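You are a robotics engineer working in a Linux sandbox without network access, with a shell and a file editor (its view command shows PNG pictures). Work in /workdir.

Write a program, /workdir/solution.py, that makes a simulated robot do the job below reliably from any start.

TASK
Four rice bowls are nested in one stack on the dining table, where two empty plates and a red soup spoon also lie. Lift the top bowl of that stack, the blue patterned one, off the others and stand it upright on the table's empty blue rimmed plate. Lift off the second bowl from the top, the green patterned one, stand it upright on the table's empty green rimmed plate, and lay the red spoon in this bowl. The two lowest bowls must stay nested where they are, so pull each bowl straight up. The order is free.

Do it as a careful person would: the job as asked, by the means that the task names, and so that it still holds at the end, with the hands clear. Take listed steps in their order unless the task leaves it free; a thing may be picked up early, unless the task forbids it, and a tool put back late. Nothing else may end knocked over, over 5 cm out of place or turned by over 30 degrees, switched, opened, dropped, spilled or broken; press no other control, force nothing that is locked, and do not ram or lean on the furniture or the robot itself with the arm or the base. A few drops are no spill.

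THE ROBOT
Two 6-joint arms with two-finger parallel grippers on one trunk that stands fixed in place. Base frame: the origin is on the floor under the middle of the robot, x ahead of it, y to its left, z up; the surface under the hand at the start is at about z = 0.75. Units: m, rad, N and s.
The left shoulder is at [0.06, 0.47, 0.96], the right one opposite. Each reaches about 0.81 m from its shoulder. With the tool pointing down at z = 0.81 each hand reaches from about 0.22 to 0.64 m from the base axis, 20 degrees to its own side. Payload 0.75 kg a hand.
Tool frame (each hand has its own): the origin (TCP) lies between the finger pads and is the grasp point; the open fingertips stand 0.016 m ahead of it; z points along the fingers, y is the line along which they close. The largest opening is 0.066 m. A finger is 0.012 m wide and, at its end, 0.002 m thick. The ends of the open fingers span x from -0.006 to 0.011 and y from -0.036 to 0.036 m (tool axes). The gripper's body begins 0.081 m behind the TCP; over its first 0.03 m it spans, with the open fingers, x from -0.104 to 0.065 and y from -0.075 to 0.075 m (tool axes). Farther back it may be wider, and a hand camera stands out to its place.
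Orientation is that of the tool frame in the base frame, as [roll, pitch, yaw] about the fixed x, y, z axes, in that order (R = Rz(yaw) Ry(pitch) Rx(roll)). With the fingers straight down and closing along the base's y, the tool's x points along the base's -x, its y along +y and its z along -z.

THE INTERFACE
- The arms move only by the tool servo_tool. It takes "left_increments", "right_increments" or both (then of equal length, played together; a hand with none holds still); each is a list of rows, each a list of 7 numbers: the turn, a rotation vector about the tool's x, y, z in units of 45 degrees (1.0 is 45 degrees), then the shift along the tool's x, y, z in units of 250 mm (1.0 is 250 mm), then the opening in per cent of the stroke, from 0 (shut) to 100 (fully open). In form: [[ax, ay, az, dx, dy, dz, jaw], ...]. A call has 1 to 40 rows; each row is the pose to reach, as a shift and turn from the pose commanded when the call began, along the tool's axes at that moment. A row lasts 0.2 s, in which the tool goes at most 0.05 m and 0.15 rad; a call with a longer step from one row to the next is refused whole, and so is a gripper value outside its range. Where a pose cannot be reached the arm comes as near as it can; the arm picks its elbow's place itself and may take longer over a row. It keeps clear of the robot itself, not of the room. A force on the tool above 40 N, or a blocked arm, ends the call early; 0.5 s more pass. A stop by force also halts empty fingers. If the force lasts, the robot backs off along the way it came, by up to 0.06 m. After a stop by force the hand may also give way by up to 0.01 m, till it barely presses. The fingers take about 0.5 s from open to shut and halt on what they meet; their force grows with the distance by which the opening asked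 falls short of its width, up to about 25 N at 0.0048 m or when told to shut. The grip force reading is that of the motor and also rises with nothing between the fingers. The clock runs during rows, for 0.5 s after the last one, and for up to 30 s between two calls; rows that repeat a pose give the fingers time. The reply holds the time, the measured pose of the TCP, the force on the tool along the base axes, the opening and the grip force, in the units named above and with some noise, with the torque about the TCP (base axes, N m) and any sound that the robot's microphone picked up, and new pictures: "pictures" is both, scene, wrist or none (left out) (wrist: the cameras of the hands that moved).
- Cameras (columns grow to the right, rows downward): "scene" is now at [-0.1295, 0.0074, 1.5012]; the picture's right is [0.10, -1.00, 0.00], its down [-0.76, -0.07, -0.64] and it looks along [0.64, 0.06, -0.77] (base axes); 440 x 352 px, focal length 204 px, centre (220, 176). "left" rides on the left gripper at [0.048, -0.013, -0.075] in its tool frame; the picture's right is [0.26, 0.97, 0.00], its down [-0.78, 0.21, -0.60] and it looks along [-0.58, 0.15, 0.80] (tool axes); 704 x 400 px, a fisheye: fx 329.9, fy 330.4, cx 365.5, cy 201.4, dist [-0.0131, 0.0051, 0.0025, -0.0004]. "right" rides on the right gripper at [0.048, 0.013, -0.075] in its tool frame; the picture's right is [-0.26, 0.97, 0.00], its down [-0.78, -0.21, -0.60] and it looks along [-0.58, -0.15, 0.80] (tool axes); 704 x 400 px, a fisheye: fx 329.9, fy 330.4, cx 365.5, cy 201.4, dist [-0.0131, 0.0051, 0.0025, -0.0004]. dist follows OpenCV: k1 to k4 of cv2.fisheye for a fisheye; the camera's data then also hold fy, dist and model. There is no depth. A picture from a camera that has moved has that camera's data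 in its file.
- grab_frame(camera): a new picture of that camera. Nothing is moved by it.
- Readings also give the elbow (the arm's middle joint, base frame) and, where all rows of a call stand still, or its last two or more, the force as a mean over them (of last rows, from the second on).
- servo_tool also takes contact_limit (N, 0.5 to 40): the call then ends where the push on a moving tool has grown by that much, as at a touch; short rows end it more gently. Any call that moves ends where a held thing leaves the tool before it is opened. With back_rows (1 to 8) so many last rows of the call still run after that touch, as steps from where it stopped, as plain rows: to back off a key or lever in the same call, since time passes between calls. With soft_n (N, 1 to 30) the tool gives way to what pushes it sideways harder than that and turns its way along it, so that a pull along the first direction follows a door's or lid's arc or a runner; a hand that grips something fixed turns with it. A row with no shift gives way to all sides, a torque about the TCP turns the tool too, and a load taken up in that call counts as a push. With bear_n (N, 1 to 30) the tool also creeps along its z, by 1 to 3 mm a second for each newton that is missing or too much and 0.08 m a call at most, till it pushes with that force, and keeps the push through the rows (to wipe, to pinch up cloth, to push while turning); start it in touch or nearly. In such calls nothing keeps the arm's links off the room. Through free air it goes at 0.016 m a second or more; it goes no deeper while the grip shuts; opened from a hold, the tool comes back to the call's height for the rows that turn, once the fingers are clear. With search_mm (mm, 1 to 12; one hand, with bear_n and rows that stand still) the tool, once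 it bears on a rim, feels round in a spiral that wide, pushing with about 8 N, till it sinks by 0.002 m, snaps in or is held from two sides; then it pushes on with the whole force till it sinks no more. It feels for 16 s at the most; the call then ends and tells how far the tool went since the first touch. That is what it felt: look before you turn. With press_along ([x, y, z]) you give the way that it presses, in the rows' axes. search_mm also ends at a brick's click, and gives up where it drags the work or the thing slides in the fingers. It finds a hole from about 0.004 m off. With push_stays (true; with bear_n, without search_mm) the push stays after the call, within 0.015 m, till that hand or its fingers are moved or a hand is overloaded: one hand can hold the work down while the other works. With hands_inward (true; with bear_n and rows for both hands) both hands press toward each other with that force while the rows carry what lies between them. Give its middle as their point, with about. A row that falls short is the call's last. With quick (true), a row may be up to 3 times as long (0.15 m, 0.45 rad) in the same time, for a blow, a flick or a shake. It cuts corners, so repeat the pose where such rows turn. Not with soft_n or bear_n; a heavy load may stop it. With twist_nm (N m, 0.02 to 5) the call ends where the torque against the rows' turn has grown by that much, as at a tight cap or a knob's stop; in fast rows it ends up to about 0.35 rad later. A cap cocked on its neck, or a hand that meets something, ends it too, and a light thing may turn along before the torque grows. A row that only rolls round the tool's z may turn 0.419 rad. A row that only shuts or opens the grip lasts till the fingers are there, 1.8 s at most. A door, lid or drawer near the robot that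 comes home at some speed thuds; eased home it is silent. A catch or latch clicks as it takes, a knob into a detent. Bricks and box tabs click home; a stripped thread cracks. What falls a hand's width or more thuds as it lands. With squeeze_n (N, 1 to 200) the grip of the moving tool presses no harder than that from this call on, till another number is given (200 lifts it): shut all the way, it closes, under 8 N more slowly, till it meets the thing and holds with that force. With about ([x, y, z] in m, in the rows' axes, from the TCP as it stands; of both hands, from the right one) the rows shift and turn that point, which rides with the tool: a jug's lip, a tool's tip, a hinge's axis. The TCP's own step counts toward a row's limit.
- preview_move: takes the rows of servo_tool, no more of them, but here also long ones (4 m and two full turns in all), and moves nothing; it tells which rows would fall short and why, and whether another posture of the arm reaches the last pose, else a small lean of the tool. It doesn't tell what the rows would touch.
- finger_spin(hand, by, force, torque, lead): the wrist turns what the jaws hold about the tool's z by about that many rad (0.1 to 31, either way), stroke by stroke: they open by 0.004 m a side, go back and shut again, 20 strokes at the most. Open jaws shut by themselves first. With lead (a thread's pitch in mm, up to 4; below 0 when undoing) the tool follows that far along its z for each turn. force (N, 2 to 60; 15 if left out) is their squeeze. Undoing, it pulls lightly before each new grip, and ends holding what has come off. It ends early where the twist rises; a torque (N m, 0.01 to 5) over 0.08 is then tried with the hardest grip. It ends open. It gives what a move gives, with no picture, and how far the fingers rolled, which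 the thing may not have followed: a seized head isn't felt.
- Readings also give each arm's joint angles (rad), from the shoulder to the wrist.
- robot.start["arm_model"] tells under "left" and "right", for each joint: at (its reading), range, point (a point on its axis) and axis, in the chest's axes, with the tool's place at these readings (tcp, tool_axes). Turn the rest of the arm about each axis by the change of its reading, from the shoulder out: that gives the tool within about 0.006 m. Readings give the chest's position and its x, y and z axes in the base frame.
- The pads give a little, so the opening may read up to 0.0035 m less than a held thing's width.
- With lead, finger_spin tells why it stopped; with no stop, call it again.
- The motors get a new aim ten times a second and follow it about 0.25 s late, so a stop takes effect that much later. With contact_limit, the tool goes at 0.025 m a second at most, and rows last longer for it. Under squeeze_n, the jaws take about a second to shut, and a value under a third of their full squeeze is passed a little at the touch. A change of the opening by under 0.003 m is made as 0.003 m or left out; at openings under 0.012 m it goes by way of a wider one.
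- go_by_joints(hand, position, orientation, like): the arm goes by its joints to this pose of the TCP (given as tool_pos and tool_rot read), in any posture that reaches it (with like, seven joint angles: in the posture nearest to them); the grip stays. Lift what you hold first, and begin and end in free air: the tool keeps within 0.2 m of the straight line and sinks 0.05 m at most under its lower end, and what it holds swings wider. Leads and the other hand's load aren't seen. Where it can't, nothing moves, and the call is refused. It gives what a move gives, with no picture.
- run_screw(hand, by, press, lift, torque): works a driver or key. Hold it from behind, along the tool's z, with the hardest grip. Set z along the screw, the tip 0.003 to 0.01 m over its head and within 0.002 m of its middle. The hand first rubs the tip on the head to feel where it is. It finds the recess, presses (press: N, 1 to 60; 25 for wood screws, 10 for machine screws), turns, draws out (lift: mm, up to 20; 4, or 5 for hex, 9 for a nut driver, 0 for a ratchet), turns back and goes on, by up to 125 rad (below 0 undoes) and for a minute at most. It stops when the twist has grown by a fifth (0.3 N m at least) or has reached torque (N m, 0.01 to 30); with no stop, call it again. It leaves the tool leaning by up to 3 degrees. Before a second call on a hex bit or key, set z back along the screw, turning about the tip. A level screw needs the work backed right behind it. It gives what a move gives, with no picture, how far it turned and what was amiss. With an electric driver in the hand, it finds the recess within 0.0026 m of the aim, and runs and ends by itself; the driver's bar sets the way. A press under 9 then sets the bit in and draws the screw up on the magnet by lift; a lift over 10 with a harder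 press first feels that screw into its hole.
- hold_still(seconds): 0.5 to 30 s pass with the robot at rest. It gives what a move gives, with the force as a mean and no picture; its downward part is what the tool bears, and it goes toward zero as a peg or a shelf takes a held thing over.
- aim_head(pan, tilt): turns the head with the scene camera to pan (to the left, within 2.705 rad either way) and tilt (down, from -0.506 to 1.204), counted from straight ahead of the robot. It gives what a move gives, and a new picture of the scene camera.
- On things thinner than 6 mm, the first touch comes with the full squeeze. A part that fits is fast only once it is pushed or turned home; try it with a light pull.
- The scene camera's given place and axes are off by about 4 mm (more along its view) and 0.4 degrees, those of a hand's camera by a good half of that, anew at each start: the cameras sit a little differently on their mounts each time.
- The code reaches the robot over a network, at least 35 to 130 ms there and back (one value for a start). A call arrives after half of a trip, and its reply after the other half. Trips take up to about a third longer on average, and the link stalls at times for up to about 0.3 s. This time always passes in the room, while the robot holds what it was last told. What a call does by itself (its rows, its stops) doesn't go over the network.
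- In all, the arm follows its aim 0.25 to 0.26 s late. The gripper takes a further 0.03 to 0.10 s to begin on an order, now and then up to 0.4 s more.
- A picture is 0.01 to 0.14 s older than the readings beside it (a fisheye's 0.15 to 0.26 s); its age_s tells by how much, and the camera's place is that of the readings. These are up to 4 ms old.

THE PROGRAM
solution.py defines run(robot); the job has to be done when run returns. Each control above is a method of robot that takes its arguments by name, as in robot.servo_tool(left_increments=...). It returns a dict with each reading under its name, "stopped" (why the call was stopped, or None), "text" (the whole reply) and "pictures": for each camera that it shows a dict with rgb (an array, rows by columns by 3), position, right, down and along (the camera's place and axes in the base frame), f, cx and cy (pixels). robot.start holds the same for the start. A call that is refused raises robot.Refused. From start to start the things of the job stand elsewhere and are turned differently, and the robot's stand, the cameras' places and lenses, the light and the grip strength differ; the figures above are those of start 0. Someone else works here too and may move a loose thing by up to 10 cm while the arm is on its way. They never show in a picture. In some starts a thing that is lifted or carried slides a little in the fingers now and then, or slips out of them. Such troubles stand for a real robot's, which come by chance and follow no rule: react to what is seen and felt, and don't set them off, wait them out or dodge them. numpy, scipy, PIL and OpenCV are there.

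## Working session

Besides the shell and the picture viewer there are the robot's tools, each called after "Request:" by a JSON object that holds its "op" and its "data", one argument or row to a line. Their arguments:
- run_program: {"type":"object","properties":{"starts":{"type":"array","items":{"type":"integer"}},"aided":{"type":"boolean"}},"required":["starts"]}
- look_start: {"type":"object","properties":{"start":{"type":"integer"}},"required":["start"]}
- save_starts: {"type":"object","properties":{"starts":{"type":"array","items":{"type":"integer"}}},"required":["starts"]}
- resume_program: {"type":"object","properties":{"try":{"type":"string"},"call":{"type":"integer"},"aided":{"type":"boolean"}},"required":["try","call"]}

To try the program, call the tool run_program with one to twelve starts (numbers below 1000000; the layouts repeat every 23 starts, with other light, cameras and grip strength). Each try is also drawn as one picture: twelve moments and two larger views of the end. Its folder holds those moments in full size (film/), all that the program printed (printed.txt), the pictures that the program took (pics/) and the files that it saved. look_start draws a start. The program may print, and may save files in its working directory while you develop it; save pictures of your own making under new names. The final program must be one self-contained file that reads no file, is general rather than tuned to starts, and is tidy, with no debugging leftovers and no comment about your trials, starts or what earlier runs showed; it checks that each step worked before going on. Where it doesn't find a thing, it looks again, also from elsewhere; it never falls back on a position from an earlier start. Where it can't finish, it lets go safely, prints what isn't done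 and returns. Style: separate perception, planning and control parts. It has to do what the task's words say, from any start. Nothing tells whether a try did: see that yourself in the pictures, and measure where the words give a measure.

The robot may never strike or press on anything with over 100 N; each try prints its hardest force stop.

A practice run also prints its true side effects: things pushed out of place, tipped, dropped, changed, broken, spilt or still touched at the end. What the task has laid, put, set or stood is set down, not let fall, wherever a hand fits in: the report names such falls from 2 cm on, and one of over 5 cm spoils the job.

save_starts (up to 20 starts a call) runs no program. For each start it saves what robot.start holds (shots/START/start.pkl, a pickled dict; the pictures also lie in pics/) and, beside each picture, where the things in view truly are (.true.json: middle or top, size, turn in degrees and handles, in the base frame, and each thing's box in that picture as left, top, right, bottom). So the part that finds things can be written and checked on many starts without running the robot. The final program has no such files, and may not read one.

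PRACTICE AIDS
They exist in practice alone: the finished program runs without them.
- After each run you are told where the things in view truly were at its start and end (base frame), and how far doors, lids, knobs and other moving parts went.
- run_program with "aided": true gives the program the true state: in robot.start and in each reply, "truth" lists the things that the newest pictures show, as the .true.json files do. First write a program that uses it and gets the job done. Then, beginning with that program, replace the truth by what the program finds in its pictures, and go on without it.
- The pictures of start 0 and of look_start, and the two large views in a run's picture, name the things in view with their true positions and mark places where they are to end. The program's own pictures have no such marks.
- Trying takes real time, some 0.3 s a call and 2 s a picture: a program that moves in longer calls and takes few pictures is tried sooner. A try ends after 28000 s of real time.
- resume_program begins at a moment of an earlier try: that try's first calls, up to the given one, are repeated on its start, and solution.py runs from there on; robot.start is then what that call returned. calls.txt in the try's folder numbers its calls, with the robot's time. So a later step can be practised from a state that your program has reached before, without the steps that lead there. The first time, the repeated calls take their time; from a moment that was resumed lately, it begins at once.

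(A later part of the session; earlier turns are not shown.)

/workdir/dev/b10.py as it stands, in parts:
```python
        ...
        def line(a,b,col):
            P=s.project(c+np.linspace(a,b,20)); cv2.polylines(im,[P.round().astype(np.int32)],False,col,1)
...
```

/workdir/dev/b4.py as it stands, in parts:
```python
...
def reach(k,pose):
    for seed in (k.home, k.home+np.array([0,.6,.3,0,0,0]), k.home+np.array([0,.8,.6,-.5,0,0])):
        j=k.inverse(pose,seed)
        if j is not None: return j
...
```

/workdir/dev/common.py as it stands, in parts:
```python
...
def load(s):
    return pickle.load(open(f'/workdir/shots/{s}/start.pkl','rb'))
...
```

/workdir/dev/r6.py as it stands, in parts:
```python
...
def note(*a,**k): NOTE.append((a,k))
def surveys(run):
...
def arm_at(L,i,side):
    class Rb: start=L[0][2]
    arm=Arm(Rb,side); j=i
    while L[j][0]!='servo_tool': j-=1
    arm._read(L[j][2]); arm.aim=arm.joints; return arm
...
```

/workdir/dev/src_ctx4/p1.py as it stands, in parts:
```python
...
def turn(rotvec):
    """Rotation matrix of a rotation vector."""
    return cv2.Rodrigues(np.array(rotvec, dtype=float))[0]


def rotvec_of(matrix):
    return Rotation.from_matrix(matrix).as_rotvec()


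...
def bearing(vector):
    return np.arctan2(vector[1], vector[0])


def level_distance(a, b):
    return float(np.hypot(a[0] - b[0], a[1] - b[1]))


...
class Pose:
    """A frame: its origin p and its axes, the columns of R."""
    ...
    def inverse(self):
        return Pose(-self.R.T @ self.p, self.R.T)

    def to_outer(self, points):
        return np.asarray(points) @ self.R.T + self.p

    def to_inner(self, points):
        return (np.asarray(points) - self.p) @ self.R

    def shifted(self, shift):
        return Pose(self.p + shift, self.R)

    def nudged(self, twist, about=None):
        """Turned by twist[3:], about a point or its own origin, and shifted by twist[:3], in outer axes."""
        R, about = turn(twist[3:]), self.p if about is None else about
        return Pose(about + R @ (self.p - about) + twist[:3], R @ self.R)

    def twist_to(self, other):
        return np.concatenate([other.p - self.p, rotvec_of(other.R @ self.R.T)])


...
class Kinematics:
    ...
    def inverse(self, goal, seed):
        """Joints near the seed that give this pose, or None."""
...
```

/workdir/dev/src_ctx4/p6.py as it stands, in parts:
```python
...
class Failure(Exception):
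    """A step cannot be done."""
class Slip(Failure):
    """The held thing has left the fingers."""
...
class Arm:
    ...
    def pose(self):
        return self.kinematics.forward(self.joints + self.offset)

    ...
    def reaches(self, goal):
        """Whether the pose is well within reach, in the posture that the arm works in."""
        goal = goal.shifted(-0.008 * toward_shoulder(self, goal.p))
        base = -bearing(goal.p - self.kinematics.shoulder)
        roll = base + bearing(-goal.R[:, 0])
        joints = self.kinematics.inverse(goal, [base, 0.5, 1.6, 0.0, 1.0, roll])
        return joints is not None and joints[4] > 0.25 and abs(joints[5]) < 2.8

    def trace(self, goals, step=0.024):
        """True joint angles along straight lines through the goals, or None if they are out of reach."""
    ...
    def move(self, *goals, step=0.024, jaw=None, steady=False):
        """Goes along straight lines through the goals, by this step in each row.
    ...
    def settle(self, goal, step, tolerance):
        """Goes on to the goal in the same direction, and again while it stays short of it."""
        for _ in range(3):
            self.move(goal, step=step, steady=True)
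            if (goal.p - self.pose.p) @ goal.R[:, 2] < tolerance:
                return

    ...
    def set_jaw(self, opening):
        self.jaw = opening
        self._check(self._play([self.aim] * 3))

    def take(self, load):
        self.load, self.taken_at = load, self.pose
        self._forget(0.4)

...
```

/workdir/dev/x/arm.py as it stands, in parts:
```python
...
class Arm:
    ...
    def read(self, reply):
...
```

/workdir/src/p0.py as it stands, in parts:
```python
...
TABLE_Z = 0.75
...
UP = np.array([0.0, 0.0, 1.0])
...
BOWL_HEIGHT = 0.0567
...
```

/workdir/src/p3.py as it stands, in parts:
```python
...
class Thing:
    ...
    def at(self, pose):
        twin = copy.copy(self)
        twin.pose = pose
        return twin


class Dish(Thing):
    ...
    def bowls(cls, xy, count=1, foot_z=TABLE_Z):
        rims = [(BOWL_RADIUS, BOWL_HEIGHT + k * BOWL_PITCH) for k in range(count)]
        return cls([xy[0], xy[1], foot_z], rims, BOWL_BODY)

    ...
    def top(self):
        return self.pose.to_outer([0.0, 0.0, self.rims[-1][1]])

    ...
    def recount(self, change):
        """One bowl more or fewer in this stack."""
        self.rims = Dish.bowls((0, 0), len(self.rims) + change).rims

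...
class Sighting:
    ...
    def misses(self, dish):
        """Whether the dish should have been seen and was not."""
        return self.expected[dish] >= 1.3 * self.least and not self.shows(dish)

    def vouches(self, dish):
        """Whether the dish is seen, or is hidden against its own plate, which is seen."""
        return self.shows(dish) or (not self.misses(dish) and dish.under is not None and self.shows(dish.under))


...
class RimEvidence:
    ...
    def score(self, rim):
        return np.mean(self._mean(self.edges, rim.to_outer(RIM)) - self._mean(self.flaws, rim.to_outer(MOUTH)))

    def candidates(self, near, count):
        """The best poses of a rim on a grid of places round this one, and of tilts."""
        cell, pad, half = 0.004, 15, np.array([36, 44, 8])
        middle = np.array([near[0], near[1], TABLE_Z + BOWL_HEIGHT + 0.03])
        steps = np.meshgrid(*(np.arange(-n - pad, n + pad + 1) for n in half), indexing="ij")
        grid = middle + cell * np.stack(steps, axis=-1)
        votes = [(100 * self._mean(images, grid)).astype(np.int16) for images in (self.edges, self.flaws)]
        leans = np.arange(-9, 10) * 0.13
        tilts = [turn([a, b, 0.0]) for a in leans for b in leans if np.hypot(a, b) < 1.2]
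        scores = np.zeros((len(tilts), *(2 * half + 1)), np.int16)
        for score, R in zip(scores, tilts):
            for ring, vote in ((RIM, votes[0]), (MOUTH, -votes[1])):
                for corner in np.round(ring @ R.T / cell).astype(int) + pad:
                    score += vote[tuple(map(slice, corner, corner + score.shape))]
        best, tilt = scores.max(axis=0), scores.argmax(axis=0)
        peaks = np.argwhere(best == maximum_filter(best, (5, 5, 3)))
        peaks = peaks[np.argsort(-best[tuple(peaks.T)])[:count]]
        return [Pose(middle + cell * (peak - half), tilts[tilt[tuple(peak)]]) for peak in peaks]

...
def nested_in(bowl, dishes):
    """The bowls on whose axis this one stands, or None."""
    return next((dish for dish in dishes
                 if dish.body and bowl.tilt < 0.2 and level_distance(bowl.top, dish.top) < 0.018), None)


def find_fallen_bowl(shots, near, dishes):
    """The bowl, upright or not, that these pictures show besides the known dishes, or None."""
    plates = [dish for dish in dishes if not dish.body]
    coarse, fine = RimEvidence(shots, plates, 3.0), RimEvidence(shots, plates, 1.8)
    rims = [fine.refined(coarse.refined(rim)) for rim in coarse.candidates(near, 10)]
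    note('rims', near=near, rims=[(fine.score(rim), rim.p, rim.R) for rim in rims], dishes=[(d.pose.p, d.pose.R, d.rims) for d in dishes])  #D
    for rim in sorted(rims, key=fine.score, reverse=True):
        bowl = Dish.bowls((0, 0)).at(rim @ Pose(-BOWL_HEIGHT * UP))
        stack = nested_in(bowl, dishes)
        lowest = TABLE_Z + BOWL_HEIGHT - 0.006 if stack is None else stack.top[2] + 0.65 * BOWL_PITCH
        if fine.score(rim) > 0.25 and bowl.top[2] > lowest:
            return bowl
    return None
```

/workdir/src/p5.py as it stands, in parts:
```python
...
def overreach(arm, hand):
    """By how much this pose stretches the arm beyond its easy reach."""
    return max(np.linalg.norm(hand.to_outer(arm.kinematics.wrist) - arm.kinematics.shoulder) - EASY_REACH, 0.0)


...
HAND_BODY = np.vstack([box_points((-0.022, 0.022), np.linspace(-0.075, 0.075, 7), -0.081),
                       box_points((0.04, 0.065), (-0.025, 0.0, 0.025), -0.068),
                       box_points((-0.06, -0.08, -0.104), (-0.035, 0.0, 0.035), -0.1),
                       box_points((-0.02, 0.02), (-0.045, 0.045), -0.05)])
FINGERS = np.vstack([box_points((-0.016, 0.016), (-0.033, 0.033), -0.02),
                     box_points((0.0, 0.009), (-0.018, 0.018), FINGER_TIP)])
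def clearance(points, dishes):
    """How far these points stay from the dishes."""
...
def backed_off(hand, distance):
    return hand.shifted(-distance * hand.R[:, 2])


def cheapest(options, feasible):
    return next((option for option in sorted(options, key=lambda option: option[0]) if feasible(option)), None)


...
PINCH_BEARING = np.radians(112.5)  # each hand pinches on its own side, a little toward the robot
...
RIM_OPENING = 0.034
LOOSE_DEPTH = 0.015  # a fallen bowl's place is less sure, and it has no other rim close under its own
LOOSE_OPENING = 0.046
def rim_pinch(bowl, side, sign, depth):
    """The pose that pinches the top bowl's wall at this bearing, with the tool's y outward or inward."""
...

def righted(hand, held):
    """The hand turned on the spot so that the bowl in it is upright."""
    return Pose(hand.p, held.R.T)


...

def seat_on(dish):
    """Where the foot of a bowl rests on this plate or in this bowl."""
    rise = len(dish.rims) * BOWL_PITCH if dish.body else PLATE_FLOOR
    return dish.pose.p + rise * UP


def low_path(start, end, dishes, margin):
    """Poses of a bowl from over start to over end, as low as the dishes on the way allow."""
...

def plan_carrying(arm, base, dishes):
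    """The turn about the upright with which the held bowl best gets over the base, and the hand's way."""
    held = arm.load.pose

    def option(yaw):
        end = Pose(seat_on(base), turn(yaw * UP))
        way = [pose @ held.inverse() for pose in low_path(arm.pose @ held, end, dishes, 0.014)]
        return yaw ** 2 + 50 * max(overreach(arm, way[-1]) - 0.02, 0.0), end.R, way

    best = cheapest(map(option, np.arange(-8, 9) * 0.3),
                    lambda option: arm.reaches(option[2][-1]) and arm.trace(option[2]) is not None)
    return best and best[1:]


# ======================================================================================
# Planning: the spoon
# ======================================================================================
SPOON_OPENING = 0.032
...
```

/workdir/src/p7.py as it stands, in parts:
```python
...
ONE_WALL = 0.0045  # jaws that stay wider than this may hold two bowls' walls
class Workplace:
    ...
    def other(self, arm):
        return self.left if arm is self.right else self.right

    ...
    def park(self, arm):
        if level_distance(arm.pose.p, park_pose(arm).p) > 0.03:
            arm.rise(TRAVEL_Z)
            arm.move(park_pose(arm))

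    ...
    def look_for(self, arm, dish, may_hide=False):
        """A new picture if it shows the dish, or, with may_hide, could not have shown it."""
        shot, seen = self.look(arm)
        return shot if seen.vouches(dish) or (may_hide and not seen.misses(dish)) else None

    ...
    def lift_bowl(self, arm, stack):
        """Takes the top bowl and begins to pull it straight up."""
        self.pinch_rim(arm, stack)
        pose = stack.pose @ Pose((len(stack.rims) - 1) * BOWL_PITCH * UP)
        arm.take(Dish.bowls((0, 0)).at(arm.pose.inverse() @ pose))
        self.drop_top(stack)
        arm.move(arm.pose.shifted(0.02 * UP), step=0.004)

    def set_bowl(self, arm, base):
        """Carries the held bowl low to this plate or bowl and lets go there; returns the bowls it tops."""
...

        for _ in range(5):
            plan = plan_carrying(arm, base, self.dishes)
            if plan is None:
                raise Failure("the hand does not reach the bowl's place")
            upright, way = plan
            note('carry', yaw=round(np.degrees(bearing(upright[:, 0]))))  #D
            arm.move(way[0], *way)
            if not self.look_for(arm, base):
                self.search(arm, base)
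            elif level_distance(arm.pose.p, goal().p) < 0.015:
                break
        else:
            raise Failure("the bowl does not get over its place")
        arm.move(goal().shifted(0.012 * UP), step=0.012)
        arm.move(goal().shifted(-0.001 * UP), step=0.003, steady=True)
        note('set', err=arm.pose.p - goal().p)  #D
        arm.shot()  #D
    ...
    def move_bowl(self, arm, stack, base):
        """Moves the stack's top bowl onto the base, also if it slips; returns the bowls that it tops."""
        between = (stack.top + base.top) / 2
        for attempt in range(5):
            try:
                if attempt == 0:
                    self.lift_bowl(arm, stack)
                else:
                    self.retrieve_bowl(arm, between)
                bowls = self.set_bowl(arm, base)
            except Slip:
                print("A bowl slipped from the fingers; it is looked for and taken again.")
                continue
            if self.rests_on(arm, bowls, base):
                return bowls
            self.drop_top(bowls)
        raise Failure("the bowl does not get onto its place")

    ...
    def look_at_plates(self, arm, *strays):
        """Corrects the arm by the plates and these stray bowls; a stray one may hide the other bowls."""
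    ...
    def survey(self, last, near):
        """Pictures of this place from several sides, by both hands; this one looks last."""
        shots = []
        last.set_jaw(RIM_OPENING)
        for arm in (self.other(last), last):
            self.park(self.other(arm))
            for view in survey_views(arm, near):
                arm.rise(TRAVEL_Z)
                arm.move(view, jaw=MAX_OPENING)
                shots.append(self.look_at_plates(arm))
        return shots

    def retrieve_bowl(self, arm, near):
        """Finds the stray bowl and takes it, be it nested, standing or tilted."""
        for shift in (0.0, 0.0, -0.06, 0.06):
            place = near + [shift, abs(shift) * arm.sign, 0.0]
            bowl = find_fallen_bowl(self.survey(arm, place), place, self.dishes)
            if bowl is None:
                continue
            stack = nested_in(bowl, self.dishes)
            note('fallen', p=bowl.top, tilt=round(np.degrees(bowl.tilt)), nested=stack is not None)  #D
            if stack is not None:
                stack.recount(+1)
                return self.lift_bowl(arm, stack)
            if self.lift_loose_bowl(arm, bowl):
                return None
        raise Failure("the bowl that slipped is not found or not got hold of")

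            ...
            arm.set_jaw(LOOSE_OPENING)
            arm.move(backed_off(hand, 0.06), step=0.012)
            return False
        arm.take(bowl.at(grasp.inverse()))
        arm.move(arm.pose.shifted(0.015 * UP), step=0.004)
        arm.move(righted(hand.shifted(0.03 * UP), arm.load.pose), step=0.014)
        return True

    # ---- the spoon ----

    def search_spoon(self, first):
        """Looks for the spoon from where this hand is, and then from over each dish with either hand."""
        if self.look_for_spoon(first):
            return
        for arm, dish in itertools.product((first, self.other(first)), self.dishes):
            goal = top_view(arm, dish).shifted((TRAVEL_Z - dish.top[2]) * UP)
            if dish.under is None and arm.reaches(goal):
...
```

```bash
cd /workdir && export OMP_NUM_THREADS=1 && python3 - <<'EOF'
def sub(path, old, new):
    s=open(path).read(); assert s.count(old)==1,(path,old,s.count(old)); open(path,'w').write(s.replace(old,new))
def between(path, a, b, new):
    s=open(path).read(); i=s.index(a); j=s.index(b,i) if b else len(s); open(path,'w').write(s[:i]+new+s[j:])
sub('src/p3.py','''        leans = np.arange(-9, 10) * 0.13
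        tilts = [turn([a, b, 0.0]) for a in leans for b in leans if np.hypot(a, b) < 1.2]
''','''        leans = np.arange(-8, 9) * 0.13
        tilts = [turn([a, b, 0.0]) for a in leans for b in leans if np.hypot(a, b) < 1.05]
''')
sub('src/p3.py','if fine.score(rim) > 0.25 and bowl.top[2] > lowest:','if fine.score(rim) > 0.24 and bowl.top[2] > lowest and bowl.tilt < 1.1:')
sub('src/p3.py','''    def vouches(self, dish):''','''    def allows(self, dish):
        """Whether the little that could be seen of the dish, if anything, is there."""
        return self.support[dish] >= self.share * self.expected[dish] - 5

    def vouches(self, dish):''')
between('src/p5.py','def righted(','def seat_on','''def loose_pinches(arm, bowl, dishes):
    """Clear pinches on a fallen bowl, each with a cost and the bowl's pose in the hand.

    High on the rim is best. Fingers that lean a little off the wall turn the bowl into line.
    """
    usual = rim_pinch(bowl, PINCH_BEARING * arm.sign, arm.sign, LOOSE_DEPTH)
    points = np.vstack([HAND_BODY, FINGERS * [1.0, LOOSE_OPENING / SPOON_OPENING, 1.0]])
    for side, sign, off in itertools.product(np.arange(32) * np.pi / 16, (1, -1), (0.0, 0.17, 0.34)):
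        aligned = rim_pinch(bowl, side, sign, LOOSE_DEPTH)
        hand = aligned @ Pose(R=turn([off * sign, 0.0, 0.0]))
        stretch, body = overreach(arm, backed_off(hand, 0.06)), hand.to_outer(points)
        clear = clearance(body, dishes) > 0.003 and body[:, 2].min() > TABLE_Z + 0.03
        if clear and stretch < 0.03 and abs(hand.R[2, 0]) < 0.3:
            unusual = np.linalg.norm(usual.twist_to(hand)[3:])
            cost = 0.2 * unusual ** 2 + 8 * off ** 2 + 40 * stretch - 150 * hand.p[2]
            yield cost, hand, aligned.inverse() @ bowl.pose


def righting(hand, held, yaw):
    """The hand's way that lifts the held bowl clear and turns it upright about its middle."""
    bowl = hand.shifted(0.035 * UP) @ held
    twist, middle = bowl.twist_to(Pose(bowl.p, turn(yaw * UP))), bowl.to_outer(BOWL_HEIGHT / 2 * UP)
    return [bowl.nudged(part * twist, about=middle) @ held.inverse() for part in np.linspace(0, 1, 7)]


def plan_loose_pinch(arm, bowl, dishes):
    """The best pinch on a fallen bowl, the bowl's pose in the hand and the way to right it, or None."""
    for _, hand, held in sorted(loose_pinches(arm, bowl, dishes), key=lambda option: option[0])[:24]:
        way_in = [backed_off(hand, 0.07), hand]
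        for yaw in sorted(np.arange(-7, 8) * 0.4, key=abs) if all(map(arm.reaches, way_in)) else []:
            way = righting(hand, held, yaw)
            if (max(overreach(arm, pose) for pose in way) < 0.03 and overreach(arm, way[-1]) < 0.01
                    and arm.reaches(way[-1]) and arm.trace(way_in + way) is not None):
                return hand, held, way
    return None


''')
between('src/p5.py','def plan_carrying','# =====','''def plan_carrying(arm, base, dishes):
    """The held bowl's turn over the base, as near its present one as may be, and the hand's way there."""
    held = arm.load.pose
    start = arm.pose @ held

    def option(yaw):
        end = Pose(seat_on(base), turn((bearing(start.R[:, 0]) + yaw) * UP))
        way = [pose @ held.inverse() for pose in low_path(start, end, dishes, 0.014)]
        return yaw ** 2 + 50 * max(overreach(arm, way[-1]) - 0.02, 0.0), end.R, way

    best = cheapest(map(option, np.arange(-8, 9) * 0.3),
                    lambda option: arm.reaches(option[2][-1]) and arm.trace(option[2]) is not None)
    return best and best[1:]


''')
sub('src/p7.py','(may_hide and not seen.misses(dish))','(may_hide and seen.allows(dish))')
sub('src/p7.py','''            if not self.look_for(arm, base):
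                self.search''','''            if not self.look_for(arm, base, may_hide=True):
                self.search''')
sub('src/p7.py','''        between = (stack.top + base.top) / 2
''','')
sub('src/p7.py','self.retrieve_bowl(arm, between)','self.retrieve_bowl(arm, stack.top, base.top)')
between('src/p7.py','    def retrieve_bowl','    # ---- the spoon','''    def retrieve_bowl(self, arm, start, end):
        """Finds the bowl that was lost between these places and takes it, however it lies.

        If only the other hand reaches its wall, that hand first nests it in the nearest bowls.
        """
        helper = self.other(arm)
        for part in (0.5, 0.5, 1.0, 0.0):
            place = start + part * (end - start)
            bowl = find_fallen_bowl(self.survey(arm, place), place, self.dishes)
            if bowl is None:
                continue
            stack = nested_in(bowl, self.dishes)
            note('fallen', p=bowl.top, tilt=round(np.degrees(bowl.tilt)), nested=stack is not None)  #D
            if stack is not None:
                stack.recount(+1)
            elif self.lift_loose_bowl(arm, bowl):
                return
            elif bowl.tilt > 0.2 and self.lift_loose_bowl(helper, bowl):
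                stacks = [dish for dish in self.dishes if dish.body]
                stack = self.set_bowl(helper, min(stacks, key=lambda dish: level_distance(dish.top, helper.pose.p)))
            if stack is not None:
                self.lift_bowl(arm, stack)
                return
        raise Failure("the bowl that slipped is not found or not got hold of")

    def lift_loose_bowl(self, arm, bowl):
        """Takes a bowl that lies anyhow and turns it upright in the air; False if it is out of reach."""
        plan = plan_loose_pinch(arm, bowl, self.dishes)
        if plan is None:
            return False
        hand, held, way = plan
        grasp = bowl.pose.inverse() @ hand
        self.park(self.other(arm))
        for distance, step in ((0.07, 0.024), (0.035, 0.012)):
            arm.move(backed_off(hand, distance), step=step, jaw=LOOSE_OPENING)
            self.look_at_plates(arm, bowl)
            hand = bowl.pose @ grasp
        arm.settle(hand, 0.006, 0.003)
        for opening in (0.03, 0.012, 0.0):
            arm.set_jaw(opening)
        note('loose shut', arm=arm.side, err=hand.to_inner(arm.pose.p), opening=arm.opening, off=round(np.degrees(np.linalg.norm(rotvec_of((grasp @ held).R)))))  #D
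        if not arm.EMPTY < arm.opening < 2 * ONE_WALL:
            arm.set_jaw(LOOSE_OPENING)
            arm.move(backed_off(hand, 0.06), step=0.012)
            raise Slip("the fingers missed the bowl's wall")
        arm.take(bowl.at(held))
        arm.move(arm.pose.shifted(0.015 * UP), step=0.004)
        arm.move(*way, step=0.018)
        return True

''')
sub('src/p7.py','''        last.set_jaw(RIM_OPENING)
        for arm in (self.other(last), last):
            self.park(self.other(arm))
''','''        for arm in (last, self.other(last)):
            arm.set_jaw(RIM_OPENING)
        for arm in (self.other(last), last):
            self.park(self.other(arm))
''')
EOF
cd dev; cat > r8.py <<'EOF'
from r6 import *
import r6; r6.__dict__.update({k:v for k,v in globals().items() if not k.startswith('__')})
np.set_printoptions(precision=2)
for run,idx in (('029_24',54),('029_29',54),('029_23',161),('029_26',195),('028_28',70),('028_25',55)):
    for i,L,S,near,D,T in surveys(run):
        if i!=idx: continue
        b=find_fallen_bowl(S,near,D); print(run,'tilt %.0f high %.0f'%(np.degrees(b.tilt),np.degrees(bearing(-b.pose.R[:,2]))))
        for side in('right','left'):
            arm=arm_at(L,i,side); t0=time.time(); P=plan_loose_pinch(arm,b,D)
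            if P is None: print('  ',side,None,'%.1fs'%(time.time()-t0)); continue
            hand,held,way=P
            print('  ',side,'side %.0f'%np.degrees(bearing(hand.p-b.top)),'z',hand.R[:,2],'x',hand.R[:,0],'end side %.0f'%np.degrees(bearing(way[-1].p-(way[-1]@held).p)),'%.1fs'%(time.time()-t0))
EOF
python3 r8.py; cd ..; dev/mk.sh dev/x/e11.py
```

```text
029_24 tilt 49 high -112
   right None 0.0s
   left side -117 z [-0.19 -0.5  -0.84] x [-0.91  0.41 -0.04] end side 179 0.0s
029_29 tilt 19 high -85
   right side -114 z [ 0.2   0.09 -0.98] x [-0.92  0.36 -0.16] end side -113 0.0s
   left side -114 z [ 0.14 -0.07 -0.99] x [-0.92  0.36 -0.16] end side -158 0.0s
029_23 tilt 49 high -141
   right None 0.0s
   left side -132 z [-0.44 -0.31 -0.84] x [-0.68  0.73  0.08] end side -135 0.0s
029_26 tilt 22 high 160
   right None 0.0s
   left side 157 z [-0.09  0.02 -1.  ] x [-0.38 -0.93  0.02] end side 157 0.0s
028_28 tilt 17 high 121
   right side 113 z [-0.04 -0.01 -1.  ] x [-0.91 -0.4   0.04] end side 113 0.0s
   left None 0.1s
028_25 tilt 1 high 36
   right side -101 z [ 0.07  0.29 -0.95] x [-0.98  0.2  -0.01] end side -101 0.0s
   left None 0.1s
1749 solution.py
```

Request:
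{"op": "run_program", "data": {
  "starts": [23,24,26,29],
  "aided": true
}}

```text
start 23: the program ran to its end; ended at 592 s after 357 calls; force stops 0; side effects: none; picture: runs/030_start23/film.png
truly, at the start (base frame, m): blue flower rice bowl middle [0.42, 0.01, 0.81], turned 90.0 degrees; blue rimmed side plate middle [0.415, -0.155, 0.761], turned 90.0 degrees; green flower rice bowl middle [0.42, 0.01, 0.789], turned 90.0 degrees; green rimmed side plate middle [0.415, 0.18, 0.761], turned 90.0 degrees; melamine soup spoon middle [0.571, 0.139, 0.763], turned -90.0 degrees; red blessing rice bowl middle [0.42, 0.01, 0.8], turned 90.0 degrees; brown blessing rice bowl middle [0.42, 0.01, 0.779], turned 90.0 degrees; china soup spoon middle [0.428, -0.26, 0.763], turned -180.0 degrees; gas can lock lever middle [0.607, -0.082, 0.803], slid to 0.0 (shut 0.0, open 0.025); red lacquer chopstick middle [0.47, 0.296, 0.753], turned -180.0 degrees; red lacquer chopstick middle [0.47, 0.31, 0.753], turned -180.0 degrees; cassette stove knob middle [0.609, -0.14, 0.79], turned to 0.0 degrees (shut 0.0, open 160.0)
truly, at the end (base frame, m): blue flower rice bowl middle [0.413, 0.182, 0.784], turned 165.0 degrees; blue rimmed side plate middle [0.412, -0.159, 0.761], turned 91.0 degrees; green flower rice bowl middle [0.414, 0.011, 0.789], turned 89.0 degrees; green rimmed side plate middle [0.415, 0.184, 0.761], turned 91.0 degrees; melamine soup spoon middle [0.571, 0.139, 0.763], turned -90.0 degrees; red blessing rice bowl middle [0.414, 0.011, 0.8], turned 89.0 degrees; brown blessing rice bowl middle [0.414, 0.011, 0.779], turned 89.0 degrees; china soup spoon middle [0.428, -0.26, 0.763], turned -180.0 degrees; red lacquer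 chopstick middle [0.47, 0.31, 0.753], turned -180.0 degrees; red lacquer chopstick middle [0.47, 0.296, 0.753], turned -180.0 degrees; bamboo chopstick middle [0.47, -0.49, 0.753], turned -180.0 degrees; bamboo chopstick middle [0.47, -0.504, 0.753], turned -180.0 degrees; china soup spoon middle [0.428, 0.54, 0.763], turned -180.0 degrees; green sauce dish middle [0.55, -0.29, 0.76], turned 90.0 degrees; brown sauce dish middle [0.55, 0.51, 0.76], turned 90.0 degrees
truly, parts that move: gas can lock lever slides from 0 (shut) to 25 (open) mm: 0 at the start, 0 to 0 on the way, 0 at the end; cassette stove knob turns from 0 (shut) to 160 (open) degrees: 0 at the start, 0 to 0 on the way, 0 at the end
A bowl slipped from the fingers; it is looked for and taken again.
A bowl slipped from the fingers; it is looked for and taken again.
A bowl slipped from the fingers; it is looked for and taken again.
A bowl slipped from the fingers; it is looked for and taken again.
A bowl slipped from the fingers; it is looked for and taken again.
A bowl slipped from the fingers; it is looked for and taken again.

start 24: the program ran to its end; ended at 181 s after 133 calls; force stops 0; side effects: none; picture: runs/030_start24/film.png
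truly, at the start (base frame, m): blue flower rice bowl middle [0.47, 0.06, 0.81], turned 89.0 degrees; blue rimmed side plate middle [0.465, -0.105, 0.761], turned 90.0 degrees; green flower rice bowl middle [0.47, 0.06, 0.789], turned 90.0 degrees; green rimmed side plate middle [0.441, 0.248, 0.761], turned 89.0 degrees; melamine soup spoon middle [0.594, 0.074, 0.763], turned 174.0 degrees; red blessing rice bowl middle [0.47, 0.06, 0.8], turned 90.0 degrees; brown blessing rice bowl middle [0.47, 0.06, 0.779], turned 90.0 degrees; red lacquer chopstick middle [0.52, 0.346, 0.753], turned -180.0 degrees; china soup spoon middle [0.478, -0.21, 0.763], turned -180.0 degrees; red lacquer chopstick middle [0.52, 0.36, 0.753], turned -180.0 degrees
truly, at the end (base frame, m): blue flower rice bowl middle [0.468, 0.055, 0.81], turned 89.0 degrees; blue rimmed side plate middle [0.465, -0.105, 0.761], turned 90.0 degrees; green flower rice bowl middle [0.468, 0.055, 0.789], turned 89.0 degrees; green rimmed side plate middle [0.441, 0.248, 0.761], turned 89.0 degrees; melamine soup spoon middle [0.594, 0.074, 0.763], turned 174.0 degrees; red blessing rice bowl middle [0.468, 0.055, 0.8], turned 89.0 degrees; brown blessing rice bowl middle [0.468, 0.055, 0.779], turned 89.0 degrees; red lacquer chopstick middle [0.52, 0.36, 0.753], turned -180.0 degrees; red lacquer chopstick middle [0.52, 0.346, 0.753], turned -180.0 degrees; bamboo chopstick middle [0.52, -0.44, 0.753], turned -180.0 degrees; bamboo chopstick middle [0.52, -0.454, 0.753], turned -180.0 degrees; china soup spoon middle [0.478, -0.21, 0.763], turned -180.0 degrees; china soup spoon middle [0.478, 0.59, 0.763], turned -180.0 degrees; green sauce dish middle [0.6, -0.24, 0.76], turned 90.0 degrees
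truly, parts that move: gas can lock lever slides from 0 (shut) to 25 (open) mm: 0 at the start, 0 to 0 on the way, 0 at the end; cassette stove knob turns from 0 (shut) to 160 (open) degrees: 0 at the start, 0 to 0 on the way, 0 at the end
A bowl slipped from the fingers; it is looked for and taken again.
Stopped: the right arm cannot reach [ 0.42 -0.    0.93].
Not done: the blue bowl upright on the blue rimmed plate.
Not done: the green bowl upright on the green rimmed plate.
Not done: the red spoon in the green bowl.

start 26: the program ran to its end; ended at 573 s after 356 calls; force stops 0; side effects: guest bowl green was dragged, not carried; picture: runs/030_start26/film.png
truly, at the start (base frame, m): blue flower rice bowl middle [0.37, 0.01, 0.81], turned 90.0 degrees; blue rimmed side plate middle [0.365, -0.155, 0.761], turned 90.0 degrees; green flower rice bowl middle [0.37, 0.01, 0.789], turned 90.0 degrees; green rimmed side plate middle [0.355, 0.196, 0.761], turned 87.0 degrees; melamine soup spoon middle [0.511, 0.11, 0.763], turned 106.0 degrees; red blessing rice bowl middle [0.37, 0.01, 0.8], turned 90.0 degrees; brown blessing rice bowl middle [0.37, 0.01, 0.779], turned 90.0 degrees; gas can lock lever middle [0.557, -0.082, 0.803], slid to 0.0 (shut 0.0, open 0.025); china soup spoon middle [0.378, -0.26, 0.763], turned -180.0 degrees; cassette stove knob middle [0.559, -0.14, 0.79], turned to 0.0 degrees (shut 0.0, open 160.0); red lacquer chopstick middle [0.42, 0.296, 0.753], turned -180.0 degrees; red lacquer chopstick middle [0.42, 0.31, 0.753], turned -180.0 degrees; green sauce dish middle [0.5, -0.29, 0.76], turned 90.0 degrees; stove gas cartridge middle [0.705, -0.142, 0.855], turned -90.0 degrees; clay hot pot middle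 [0.7, 0.02, 0.89], turned 180.0 degrees; cassette stove middle [0.7, -0.02, 0.802], turned -90.0 degrees
truly, at the end (base frame, m): blue flower rice bowl middle [0.339, 0.194, 0.784], turned 134.0 degrees; blue rimmed side plate middle [0.366, -0.156, 0.761], turned 90.0 degrees; green flower rice bowl middle [0.34, -0.002, 0.789], turned 41.0 degrees; green rimmed side plate middle [0.355, 0.198, 0.761], turned 88.0 degrees; melamine soup spoon middle [0.511, 0.11, 0.763], turned 106.0 degrees; red blessing rice bowl middle [0.34, -0.002, 0.8], turned 41.0 degrees; brown blessing rice bowl middle [0.34, -0.002, 0.779], turned 41.0 degrees; red lacquer chopstick middle [0.42, 0.31, 0.753], turned -180.0 degrees; red lacquer chopstick middle [0.42, 0.296, 0.753], turned -180.0 degrees; china soup spoon middle [0.378, -0.26, 0.763], turned -180.0 degrees; bamboo chopstick middle [0.42, -0.49, 0.753], turned -180.0 degrees; china soup spoon middle [0.378, 0.54, 0.763], turned -180.0 degrees; bamboo chopstick middle [0.42, -0.504, 0.753], turned -180.0 degrees; green sauce dish middle [0.5, -0.29, 0.76], turned 90.0 degrees; brown sauce dish middle [0.5, 0.51, 0.76], turned 90.0 degrees; soy sauce cap middle [0.65, -0.52, 0.905], turned 110.0 degrees
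truly, parts that move: gas can lock lever slides from 0 (shut) to 25 (open) mm: 0 at the start, 0 to 0 on the way, 0 at the end; cassette stove knob turns from 0 (shut) to 160 (open) degrees: 0 at the start, 0 to 0 on the way, 0 at the end
A bowl slipped from the fingers; it is looked for and taken again.
A bowl slipped from the fingers; it is looked for and taken again.
A bowl slipped from the fingers; it is looked for and taken again.
A bowl slipped from the fingers; it is looked for and taken again.

start 29: the program ran to its end; ended at 209 s after 132 calls; force stops 0; side effects: guest bowl blue tipped; picture: runs/030_start29/film.png
truly, at the start (base frame, m): blue flower rice bowl middle [0.42, 0.06, 0.81], turned 90.0 degrees; blue rimmed side plate middle [0.415, -0.105, 0.761], turned 90.0 degrees; green flower rice bowl middle [0.42, 0.06, 0.789], turned 90.0 degrees; green rimmed side plate middle [0.415, 0.23, 0.761], turned 90.0 degrees; melamine soup spoon middle [0.553, 0.217, 0.763], turned 126.0 degrees; red blessing rice bowl middle [0.42, 0.06, 0.8], turned 90.0 degrees; brown blessing rice bowl middle [0.42, 0.06, 0.779], turned 90.0 degrees; china soup spoon middle [0.428, -0.21, 0.763], turned -180.0 degrees; gas can lock lever middle [0.607, -0.032, 0.803], slid to 0.0 (shut 0.0, open 0.025); cassette stove knob middle [0.609, -0.09, 0.79], turned to 0.0 degrees (shut 0.0, open 160.0); red lacquer chopstick middle [0.47, 0.346, 0.753], turned -180.0 degrees; red lacquer chopstick middle [0.47, 0.36, 0.753], turned -180.0 degrees; green sauce dish middle [0.55, -0.24, 0.76], turned 90.0 degrees; clay hot pot middle [0.75, 0.07, 0.89], turned -180.0 degrees; stove gas cartridge middle [0.755, -0.092, 0.855], turned -90.0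 degrees
truly, at the end (base frame, m): blue flower rice bowl middle [0.4, -0.104, 0.791], turned 38.0 degrees; blue rimmed side plate middle [0.415, -0.105, 0.761], turned 90.0 degrees; green flower rice bowl middle [0.402, 0.048, 0.789], turned 89.0 degrees; green rimmed side plate middle [0.415, 0.23, 0.761], turned 90.0 degrees; melamine soup spoon middle [0.553, 0.217, 0.763], turned 126.0 degrees; red blessing rice bowl middle [0.402, 0.048, 0.8], turned 89.0 degrees; brown blessing rice bowl middle [0.402, 0.048, 0.779], turned 89.0 degrees; china soup spoon middle [0.428, -0.21, 0.763], turned -180.0 degrees; cassette stove knob middle [0.609, -0.09, 0.79], turned to 0.0 degrees (shut 0.0, open 160.0); green sauce dish middle [0.55, -0.24, 0.76], turned 90.0 degrees; red lacquer chopstick middle [0.47, 0.346, 0.753], turned -180.0 degrees; red lacquer chopstick middle [0.47, 0.36, 0.753], turned -180.0 degrees; stove gas cartridge middle [0.755, -0.092, 0.855], turned -90.0 degrees; bamboo chopstick middle [0.47, -0.44, 0.753], turned -180.0 degrees; tofu block middle [0.71, -0.25, 0.769]; red rimmed side plate middle [0.71, -0.25, 0.761], turned 90.0 degrees
truly, parts that move: gas can lock lever slides from 0 (shut) to 25 (open) mm: 0 at the start, 0 to 0 on the way, 0 at the end; cassette stove knob turns from 0 (shut) to 160 (open) degrees: 0 at the start, 0 to 0 on the way, 0 at the end
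A bowl slipped from the fingers; it is looked for and taken again.
A bowl slipped from the fingers; it is looked for and taken again.
A bowl slipped from the fingers; it is looked for and taken again.
Traceback (most recent call last):
  File "solution.py", line 1747, in run
    try: _run(_Rec(robot))
         ~~~~^^^^^^^^^^^^^
  File "solution.py", line 1695, in run
    job.do()
    ~~~~~~^^
  File "solution.py", line 1722, in do
    if k < 3: place.move_bowl(arm, bowl, self.stack)
              ~~~~~~~~~~~~~~~^^^^^^^^^^^^^^^^^^^^^^^
  File "solution.py", line 1406, in move_bowl
    self.retrieve_bowl(arm, stack.top, base.top)
                            ^^^^^^^^^
  File "solution.py", line 366, in top
    return self.pose.to_outer([0.0, 0.0, self.rims[-1][1]])
                                         ~~~~~~~~~^^^^
IndexError: list index out of range
```

```bash
cd /workdir/dev && export OMP_NUM_THREADS=1 && python3 r4.py 030_{23,24,26,29} | grep -v " rests \| shut err .*opening [23]\.[0-9] ## $" | cut -c1-185
```

```text
== 030_23
48 drop at [416.3 -82.8 845.4] off 96 ## blu [413,-90,870]/2 bro [419,8,779]/0 gre [419,8,789]/0 red [419,8,800]/0
70 rims 0.54 [420,10,800]/2 | 0.49 [392,-161,784]/1 | 0.18 [403,-146,786]/45 | 0.15 [388,-50,800]/64
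71 fallen p [ 391.6 -160.7  812. ] tilt 1 nested False ## blu [392,-161,784]/0
82 loose shut arm right err [-1.3  3.7 -2.5] opening 4.9 off 0 ## blu [386,-157,785]/4
85 carry yaw 0 ## blu [383,-165,814]/3
91 set err [ 2.  -0.   2.5] ## blu [406,-155,784]/1
132 shut err [ 0.4  0.8 -1. ] opening 2.9 ## blu [407,-157,784]/1
134 carry yaw 0 ## blu [405,-160,796]/5
140 set err [0.5 1.3 6.5] ## blu [419,9,810]/1 bro [419,9,779]/0 gre [419,9,789]/0 red [419,9,800]/0
167 shut err [ 1.6 -0.1 -0.8] opening 2.9 ## blu [418,10,811]/1 bro [419,10,779]/1 gre [419,10,790]/1 red [419,10,800]/1
170 drop at [415.9 105.1 839. ] off 91 ## blu [412,106,861]/4 bro [418,10,779]/0 gre [418,10,789]/0 red [418,10,800]/0
193 rims 0.61 [420,12,801]/1 | 0.27 [412,195,791]/56 | 0.10 [387,187,786]/57 | 0.09 [269,237,794]/57
194 fallen p [436.  195.  806.4] tilt 56 nested False ## blu [412,193,791]/55
205 loose shut arm left err [ 1.9 -1.  -0.3] opening 2.7 off 10 ## blu [417,186,794]/47
207 STOP stopped in row 5 (left hand): the held thing left the tool; the commanded pose is now the measured one
229 rims 0.63 [420,12,800]/0 | 0.36 [398,208,793]/53 | 0.12 [377,191,790]/53 | 0.12 [367,11,831]/61
230 fallen p [420.1 204.4 809.7] tilt 53 nested False ## blu [398,205,791]/52
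241 loose shut arm left err [-1.6  1.7 -0.3] opening 2.7 off 0 ## blu [391,203,793]/53
243 STOP stopped in row 4 (left hand): the held thing left the tool; the commanded pose is now the measured one
265 rims 0.65 [420,12,801]/0 | 0.43 [393,195,790]/56 | 0.14 [404,217,776]/60 | 0.09 [413,198,791]/48
266 fallen p [414.7 185.1 805.8] tilt 56 nested False ## blu [393,194,791]/55
277 loose shut arm left err [0.5 1.5 0.9] opening 2.7 off 10 ## blu [394,188,794]/48
280 carry yaw 0 ## blu [400,189,826]/4
286 set err [ 3.3 -0.5  6.1] ## blu [415,176,784]/2
312 shut err [ 0.6 -2.3 -0.8] opening 2.9 ## blu [420,178,785]/3
314 carry yaw 0 ## blu [420,183,802]/3
320 set err [-2.3 -1.7  1.6] ## blu [420,11,811]/3 bro [419,11,779]/2 gre [420,11,790]/2 red [420,11,800]/2
348 shut err [ 0.3  1.7 -1.1] opening 2.9 ## blu [417,10,811]/2 bro [418,10,779]/1 gre [417,10,789]/1 red [417,10,800]/1
351 drop at [418.8 -74.2 839.1] off 85 ## blu [413,-80,863]/2 bro [416,8,779]/0 gre [416,8,789]/0 red [416,8,800]/0
373 rims 0.56 [421,10,797]/7 | 0.42 [392,-128,790]/17 | 0.27 [425,1,794]/65 | 0.09 [416,-25,806]/59
374 fallen p [ 396.5 -134.6  816.8] tilt 17 nested False ## blu [387,-130,789]/17 bro [416,9,779]/0 gre [416,9,789]/0 red [416,9,800]/0
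385 loose shut arm right err [2.9 0.3 1.8] opening 4.5 off 0 ## blu [388,-129,789]/17
388 carry yaw 0 ## blu [393,-125,823]/4
394 set err [0.7 0.6 1.8] ## blu [417,-152,785]/3
420 shut err [-0.6 -0.6 -0.4] opening 2.9 ## blu [412,-152,785]/4
422 carry yaw 0 ## blu [410,-154,797]/4
428 set err [3.8 0.2 6.1] ## blu [415,8,811]/2 bro [415,8,779]/1 gre [415,8,789]/1 red [415,8,800]/1
455 shut err [ 0.5  0.8 -0.6] opening 2.9 ## blu [415,11,811]/2 bro [415,10,779]/2 gre [415,10,790]/2 red [415,10,800]/2
458 drop at [417.1 108.9 839.2] off 96 ## blu [413,111,864]/3 bro [414,11,779]/0 gre [414,11,789]/0 red [414,11,800]/0
480 rims 0.52 [420,12,793]/8 | 0.26 [417,173,789]/53 | 0.12 [369,11,814]/60 | 0.12 [358,10,833]/61
481 fallen p [432.8 189.6 806.2] tilt 53 nested False ## blu [418,171,791]/55
492 loose shut arm left err [-0.5  0.2  2.5] opening 2.7 off 0 ## blu [413,172,792]/55
495 carry yaw 0 ## blu [411,168,826]/6
501 set err [1.  0.5 4.4] ## blu [409,186,786]/5
== 030_24
33 drop at [469.6  25.3 844. ] off 35 ## blu [468,21,871]/2 bro [469,58,779]/0 gre [469,58,789]/0 red [469,58,800]/0
55 rims 0.54 [469,60,810]/6 | 0.12 [310,70,800]/55 | 0.10 [303,49,821]/60 | 0.09 [411,69,841]/48
56 fallen p [465.7  58.6 838. ] tilt 6 nested True ## blu [469,59,810]/1 bro [469,59,779]/0 gre [469,59,789]/0 red [469,59,800]/0
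133 shut err [-0.  -0.  -1.7] opening 2.7 ## blu [468,56,811]/2 bro [469,58,779]/2 gre [469,57,790]/2 red [469,57,800]/2
135 carry yaw 0 ## blu [466,52,819]/3 bro [468,55,779]/0 gre [468,55,789]/0 red [468,55,800]/0
141 set err [-0.7  0.7  4.3] ## blu [464,-107,784]/0
182 shut err [-0.1  1.1 -0.8] opening 2.7 ## blu [463,-108,784]/1
184 carry yaw 1 ## blu [462,-111,798]/3
190 set err [-0.7  1.1  3.5] ## blu [466,54,812]/1 bro [467,55,779]/1 gre [467,55,789]/1 red [467,55,800]/1
== 030_26
33 drop at [366.7 -91.8 842.1] off 99 ## blu [363,-93,869]/2 bro [369,7,779]/0 gre [369,7,789]/0 red [369,7,800]/0
55 rims 0.56 [370,5,799]/4 | 0.47 [365,-145,785]/1 | 0.15 [351,-130,803]/38 | 0.12 [357,-152,786]/56
56 fallen p [ 365.  -144.6  813.2] tilt 1 nested False ## blu [364,-144,784]/0 bro [369,8,779]/0 gre [369,8,789]/0 red [369,8,800]/0
67 loose shut arm right err [-1.9  6.3 -1.5] opening 2.7 off 0 ## blu [359,-140,785]/4
70 carry yaw 0 ## blu [355,-146,816]/4
76 set err [1.  2.9 3.9] ## blu [357,-154,785]/3
102 shut err [-0.7  1.2 -0.8] opening 3.0 ## blu [364,-157,785]/4
104 carry yaw 0 ## blu [365,-161,801]/4
110 set err [-1.6  2.6  4.8] ## blu [373,6,812]/3 bro [371,7,780]/3 gre [372,7,790]/3 red [372,6,801]/3
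138 shut err [-0.2 -1.3 -0.9] opening 2.9 ## blu [369,8,811]/1 bro [369,8,779]/1 gre [369,8,790]/1 red [369,8,800]/1
141 drop at [362.9  95.8 840.1] off 90 ## blu [358,100,866]/2 bro [369,9,779]/0 gre [369,9,789]/0 red [368,9,800]/0
163 rims 0.63 [371,7,800]/2 | 0.22 [329,171,793]/52 | 0.14 [239,255,780]/50 | 0.13 [252,173,793]/52
183 rims 0.63 [370,7,801]/1 | 0.42 [381,17,784]/22 | 0.25 [329,171,794]/52 | 0.22 [329,171,785]/48
184 fallen p [376.    7.6 809.9] tilt 22 nested False ## blu [330,175,791]/50 bro [369,8,779]/0 gre [369,8,789]/0 red [369,8,800]/0
205 rims 0.39 [328,170,796]/52 | 0.38 [372,6,800]/1 | 0.26 [329,169,790]/48 | 0.11 [203,341,794]/59
206 fallen p [324.6 192.6 813.4] tilt 52 nested False ## 
217 loose shut arm left err [-0.9 -2.9  2.1] opening 3.0 off 0 ## blu [336,169,792]/54
220 carry yaw 0 ## blu [334,173,820]/4
226 set err [ 1.6 -2.8  9.1] ## blu [365,197,784]/0
252 shut err [-0.6  0.2 -0.3] opening 3.0 ## blu [368,201,785]/4
254 carry yaw 0 ## blu [369,203,802]/3
260 set err [-1.7 -1.6  1.4] ## blu [369,10,811]/2 bro [369,9,779]/1 gre [369,9,789]/1 red [369,9,800]/1
287 shut err [0.6 0.6 0. ] opening 2.7 ## blu [366,7,811]/1 bro [367,8,779]/1 gre [367,8,790]/1 red [367,8,800]/1
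290 drop at [367.1 -31.  841.4] off 37 ## blu [364,-33,868]/2 bro [367,7,779]/0 gre [367,7,789]/0 red [366,7,800]/0
312 rims 0.64 [366,7,811]/0 | 0.09 [352,-131,797]/48 | 0.09 [350,-141,788]/46 | 0.08 [362,-141,783]/40
313 fallen p [365.8   6.7 839.8] tilt 0 nested True ## blu [366,8,810]/0 bro [366,8,779]/0 gre [366,8,789]/0 red [366,8,800]/0
360 shut err [-0.5  1.  -0.9] opening 2.7 ## blu [365,6,810]/1 bro [365,6,779]/1 gre [365,6,789]/1 red [365,6,800]/1
362 carry yaw 0 ## blu [363,3,823]/2 bro [365,5,779]/0 gre [365,5,789]/0 red [365,5,800]/0
368 set err [4.6 4.7 3.5] ## blu [370,-154,784]/2
393 shut err [-0.1 -0.3 -0. ] opening 2.9 ## blu [369,-156,784]/2
395 carry yaw 0 ## blu [368,-157,800]/2
401 set err [0.9 1.5 3.6] ## blu [365,3,811]/0 bro [365,5,779]/1 gre [365,4,789]/1 red [365,4,800]/1
428 shut err [ 0.5  0.1 -0.4] opening 2.9 ## blu [364,7,811]/2 bro [364,6,779]/2 gre [364,6,790]/2 red [364,7,800]/2
431 drop at [360.7  33.9 841.1] off 27 ## blu [359,36,868]/3 bro [364,8,779]/0 gre [364,8,789]/0 red [364,8,800]/0
453 rims 0.30 [358,25,830]/47 | 0.25 [364,24,785]/23 | 0.25 [362,22,800]/24 | 0.24 [360,20,813]/54
454 fallen p [364.9   5.7 848.7] tilt 47 nested False ## blu [358,22,832]/49 red [364,8,800]/1
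466 loose shut arm right err [-1.7 -0.9  3.5] opening 2.7 off 0 ## blu [354,22,833]/49 bro [358,5,779]/2 gre [358,6,790]/2 red [358,6,800]/2
469 carry yaw 69 ## blu [349,17,864]/5 bro [358,5,779]/0 gre [358,5,789]/0 red [358,5,800]/0
475 set err [0.5 2.3 6.5] ## blu [353,0,823]/5 bro [356,3,780]/5 gre [356,2,791]/5 red [355,1,801]/5
498 shut err [-1.   0.4 -0.7] opening 2.6 ## blu [338,6,818]/4 bro [339,-1,780]/5 gre [339,0,791]/5 red [338,1,801]/5
500 carry yaw 0 ## blu [337,7,835]/5 bro [340,-2,779]/0 gre [340,-2,789]/0 red [340,-2,800]/0
506 set err [ 1.3 -1.1 -0.3] ## blu [335,193,790]/6
== 030_29
33 drop at [418.2  27.  843.1] off 34 ## blu [417,21,867]/3 bro [419,57,779]/0 gre [419,57,789]/0 red [419,57,800]/0
55 rims 0.64 [419,58,807]/4 | 0.14 [304,118,800]/61 | 0.13 [264,121,822]/58 | 0.13 [415,77,825]/58
56 fallen p [417.9  56.8 835.8] tilt 4 nested True ## blu [419,58,810]/0 bro [419,58,779]/0 gre [419,58,789]/0 red [419,58,800]/0
73 shut err [ 0.4 -0.5 -1.4] opening 2.8 ## blu [418,55,811]/3 bro [418,56,779]/2 gre [418,56,790]/2 red [418,56,800]/2
75 carry yaw 0 ## blu [415,51,821]/2 bro [417,54,779]/0 gre [417,54,789]/0 red [417,54,800]/0
76 STOP stopped in row 6 (right hand): the held thing left the tool; the commanded pose is now the measured one
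97 rims 0.47 [411,41,830]/51 | 0.30 [411,40,803]/27 | 0.29 [405,41,792]/27 | 0.11 [393,50,843]/26
98 fallen p [418.7  61.5 848.2] tilt 51 nested False ## blu [411,40,832]/50
110 loose shut arm left err [0.7 1.4 3.6] opening 2.8 off 0 ## blu [410,39,833]/51 bro [416,54,779]/0 gre [416,54,789]/0 red [416,54,800]/0
113 carry yaw -46 ## blu [408,37,865]/3
119 set err [ 1.7 -1.9  4.6] ## blu [413,53,815]/2 bro [415,54,779]/2 gre [415,54,790]/2 red [415,53,800]/2
157 shut err [-0.7  0.5 -1.5] opening 2.8 ## blu [402,48,811]/2 bro [403,49,779]/2 gre [403,49,790]/2 red [402,49,800]/2
159 carry yaw 0 ## blu [400,45,821]/2 bro [402,48,779]/0 gre [402,48,789]/0 red [402,48,800]/0
165 set err [2.8 2.2 6.7] ## blu [417,-104,784]/1
190 shut err [-1.4  1.1 -0.8] opening 2.8 ## blu [417,-105,784]/1
192 carry yaw 0 ## blu [415,-108,798]/3
193 STOP stopped in row 7 (right hand): the held thing left the tool; the commanded pose is now the measured one
```

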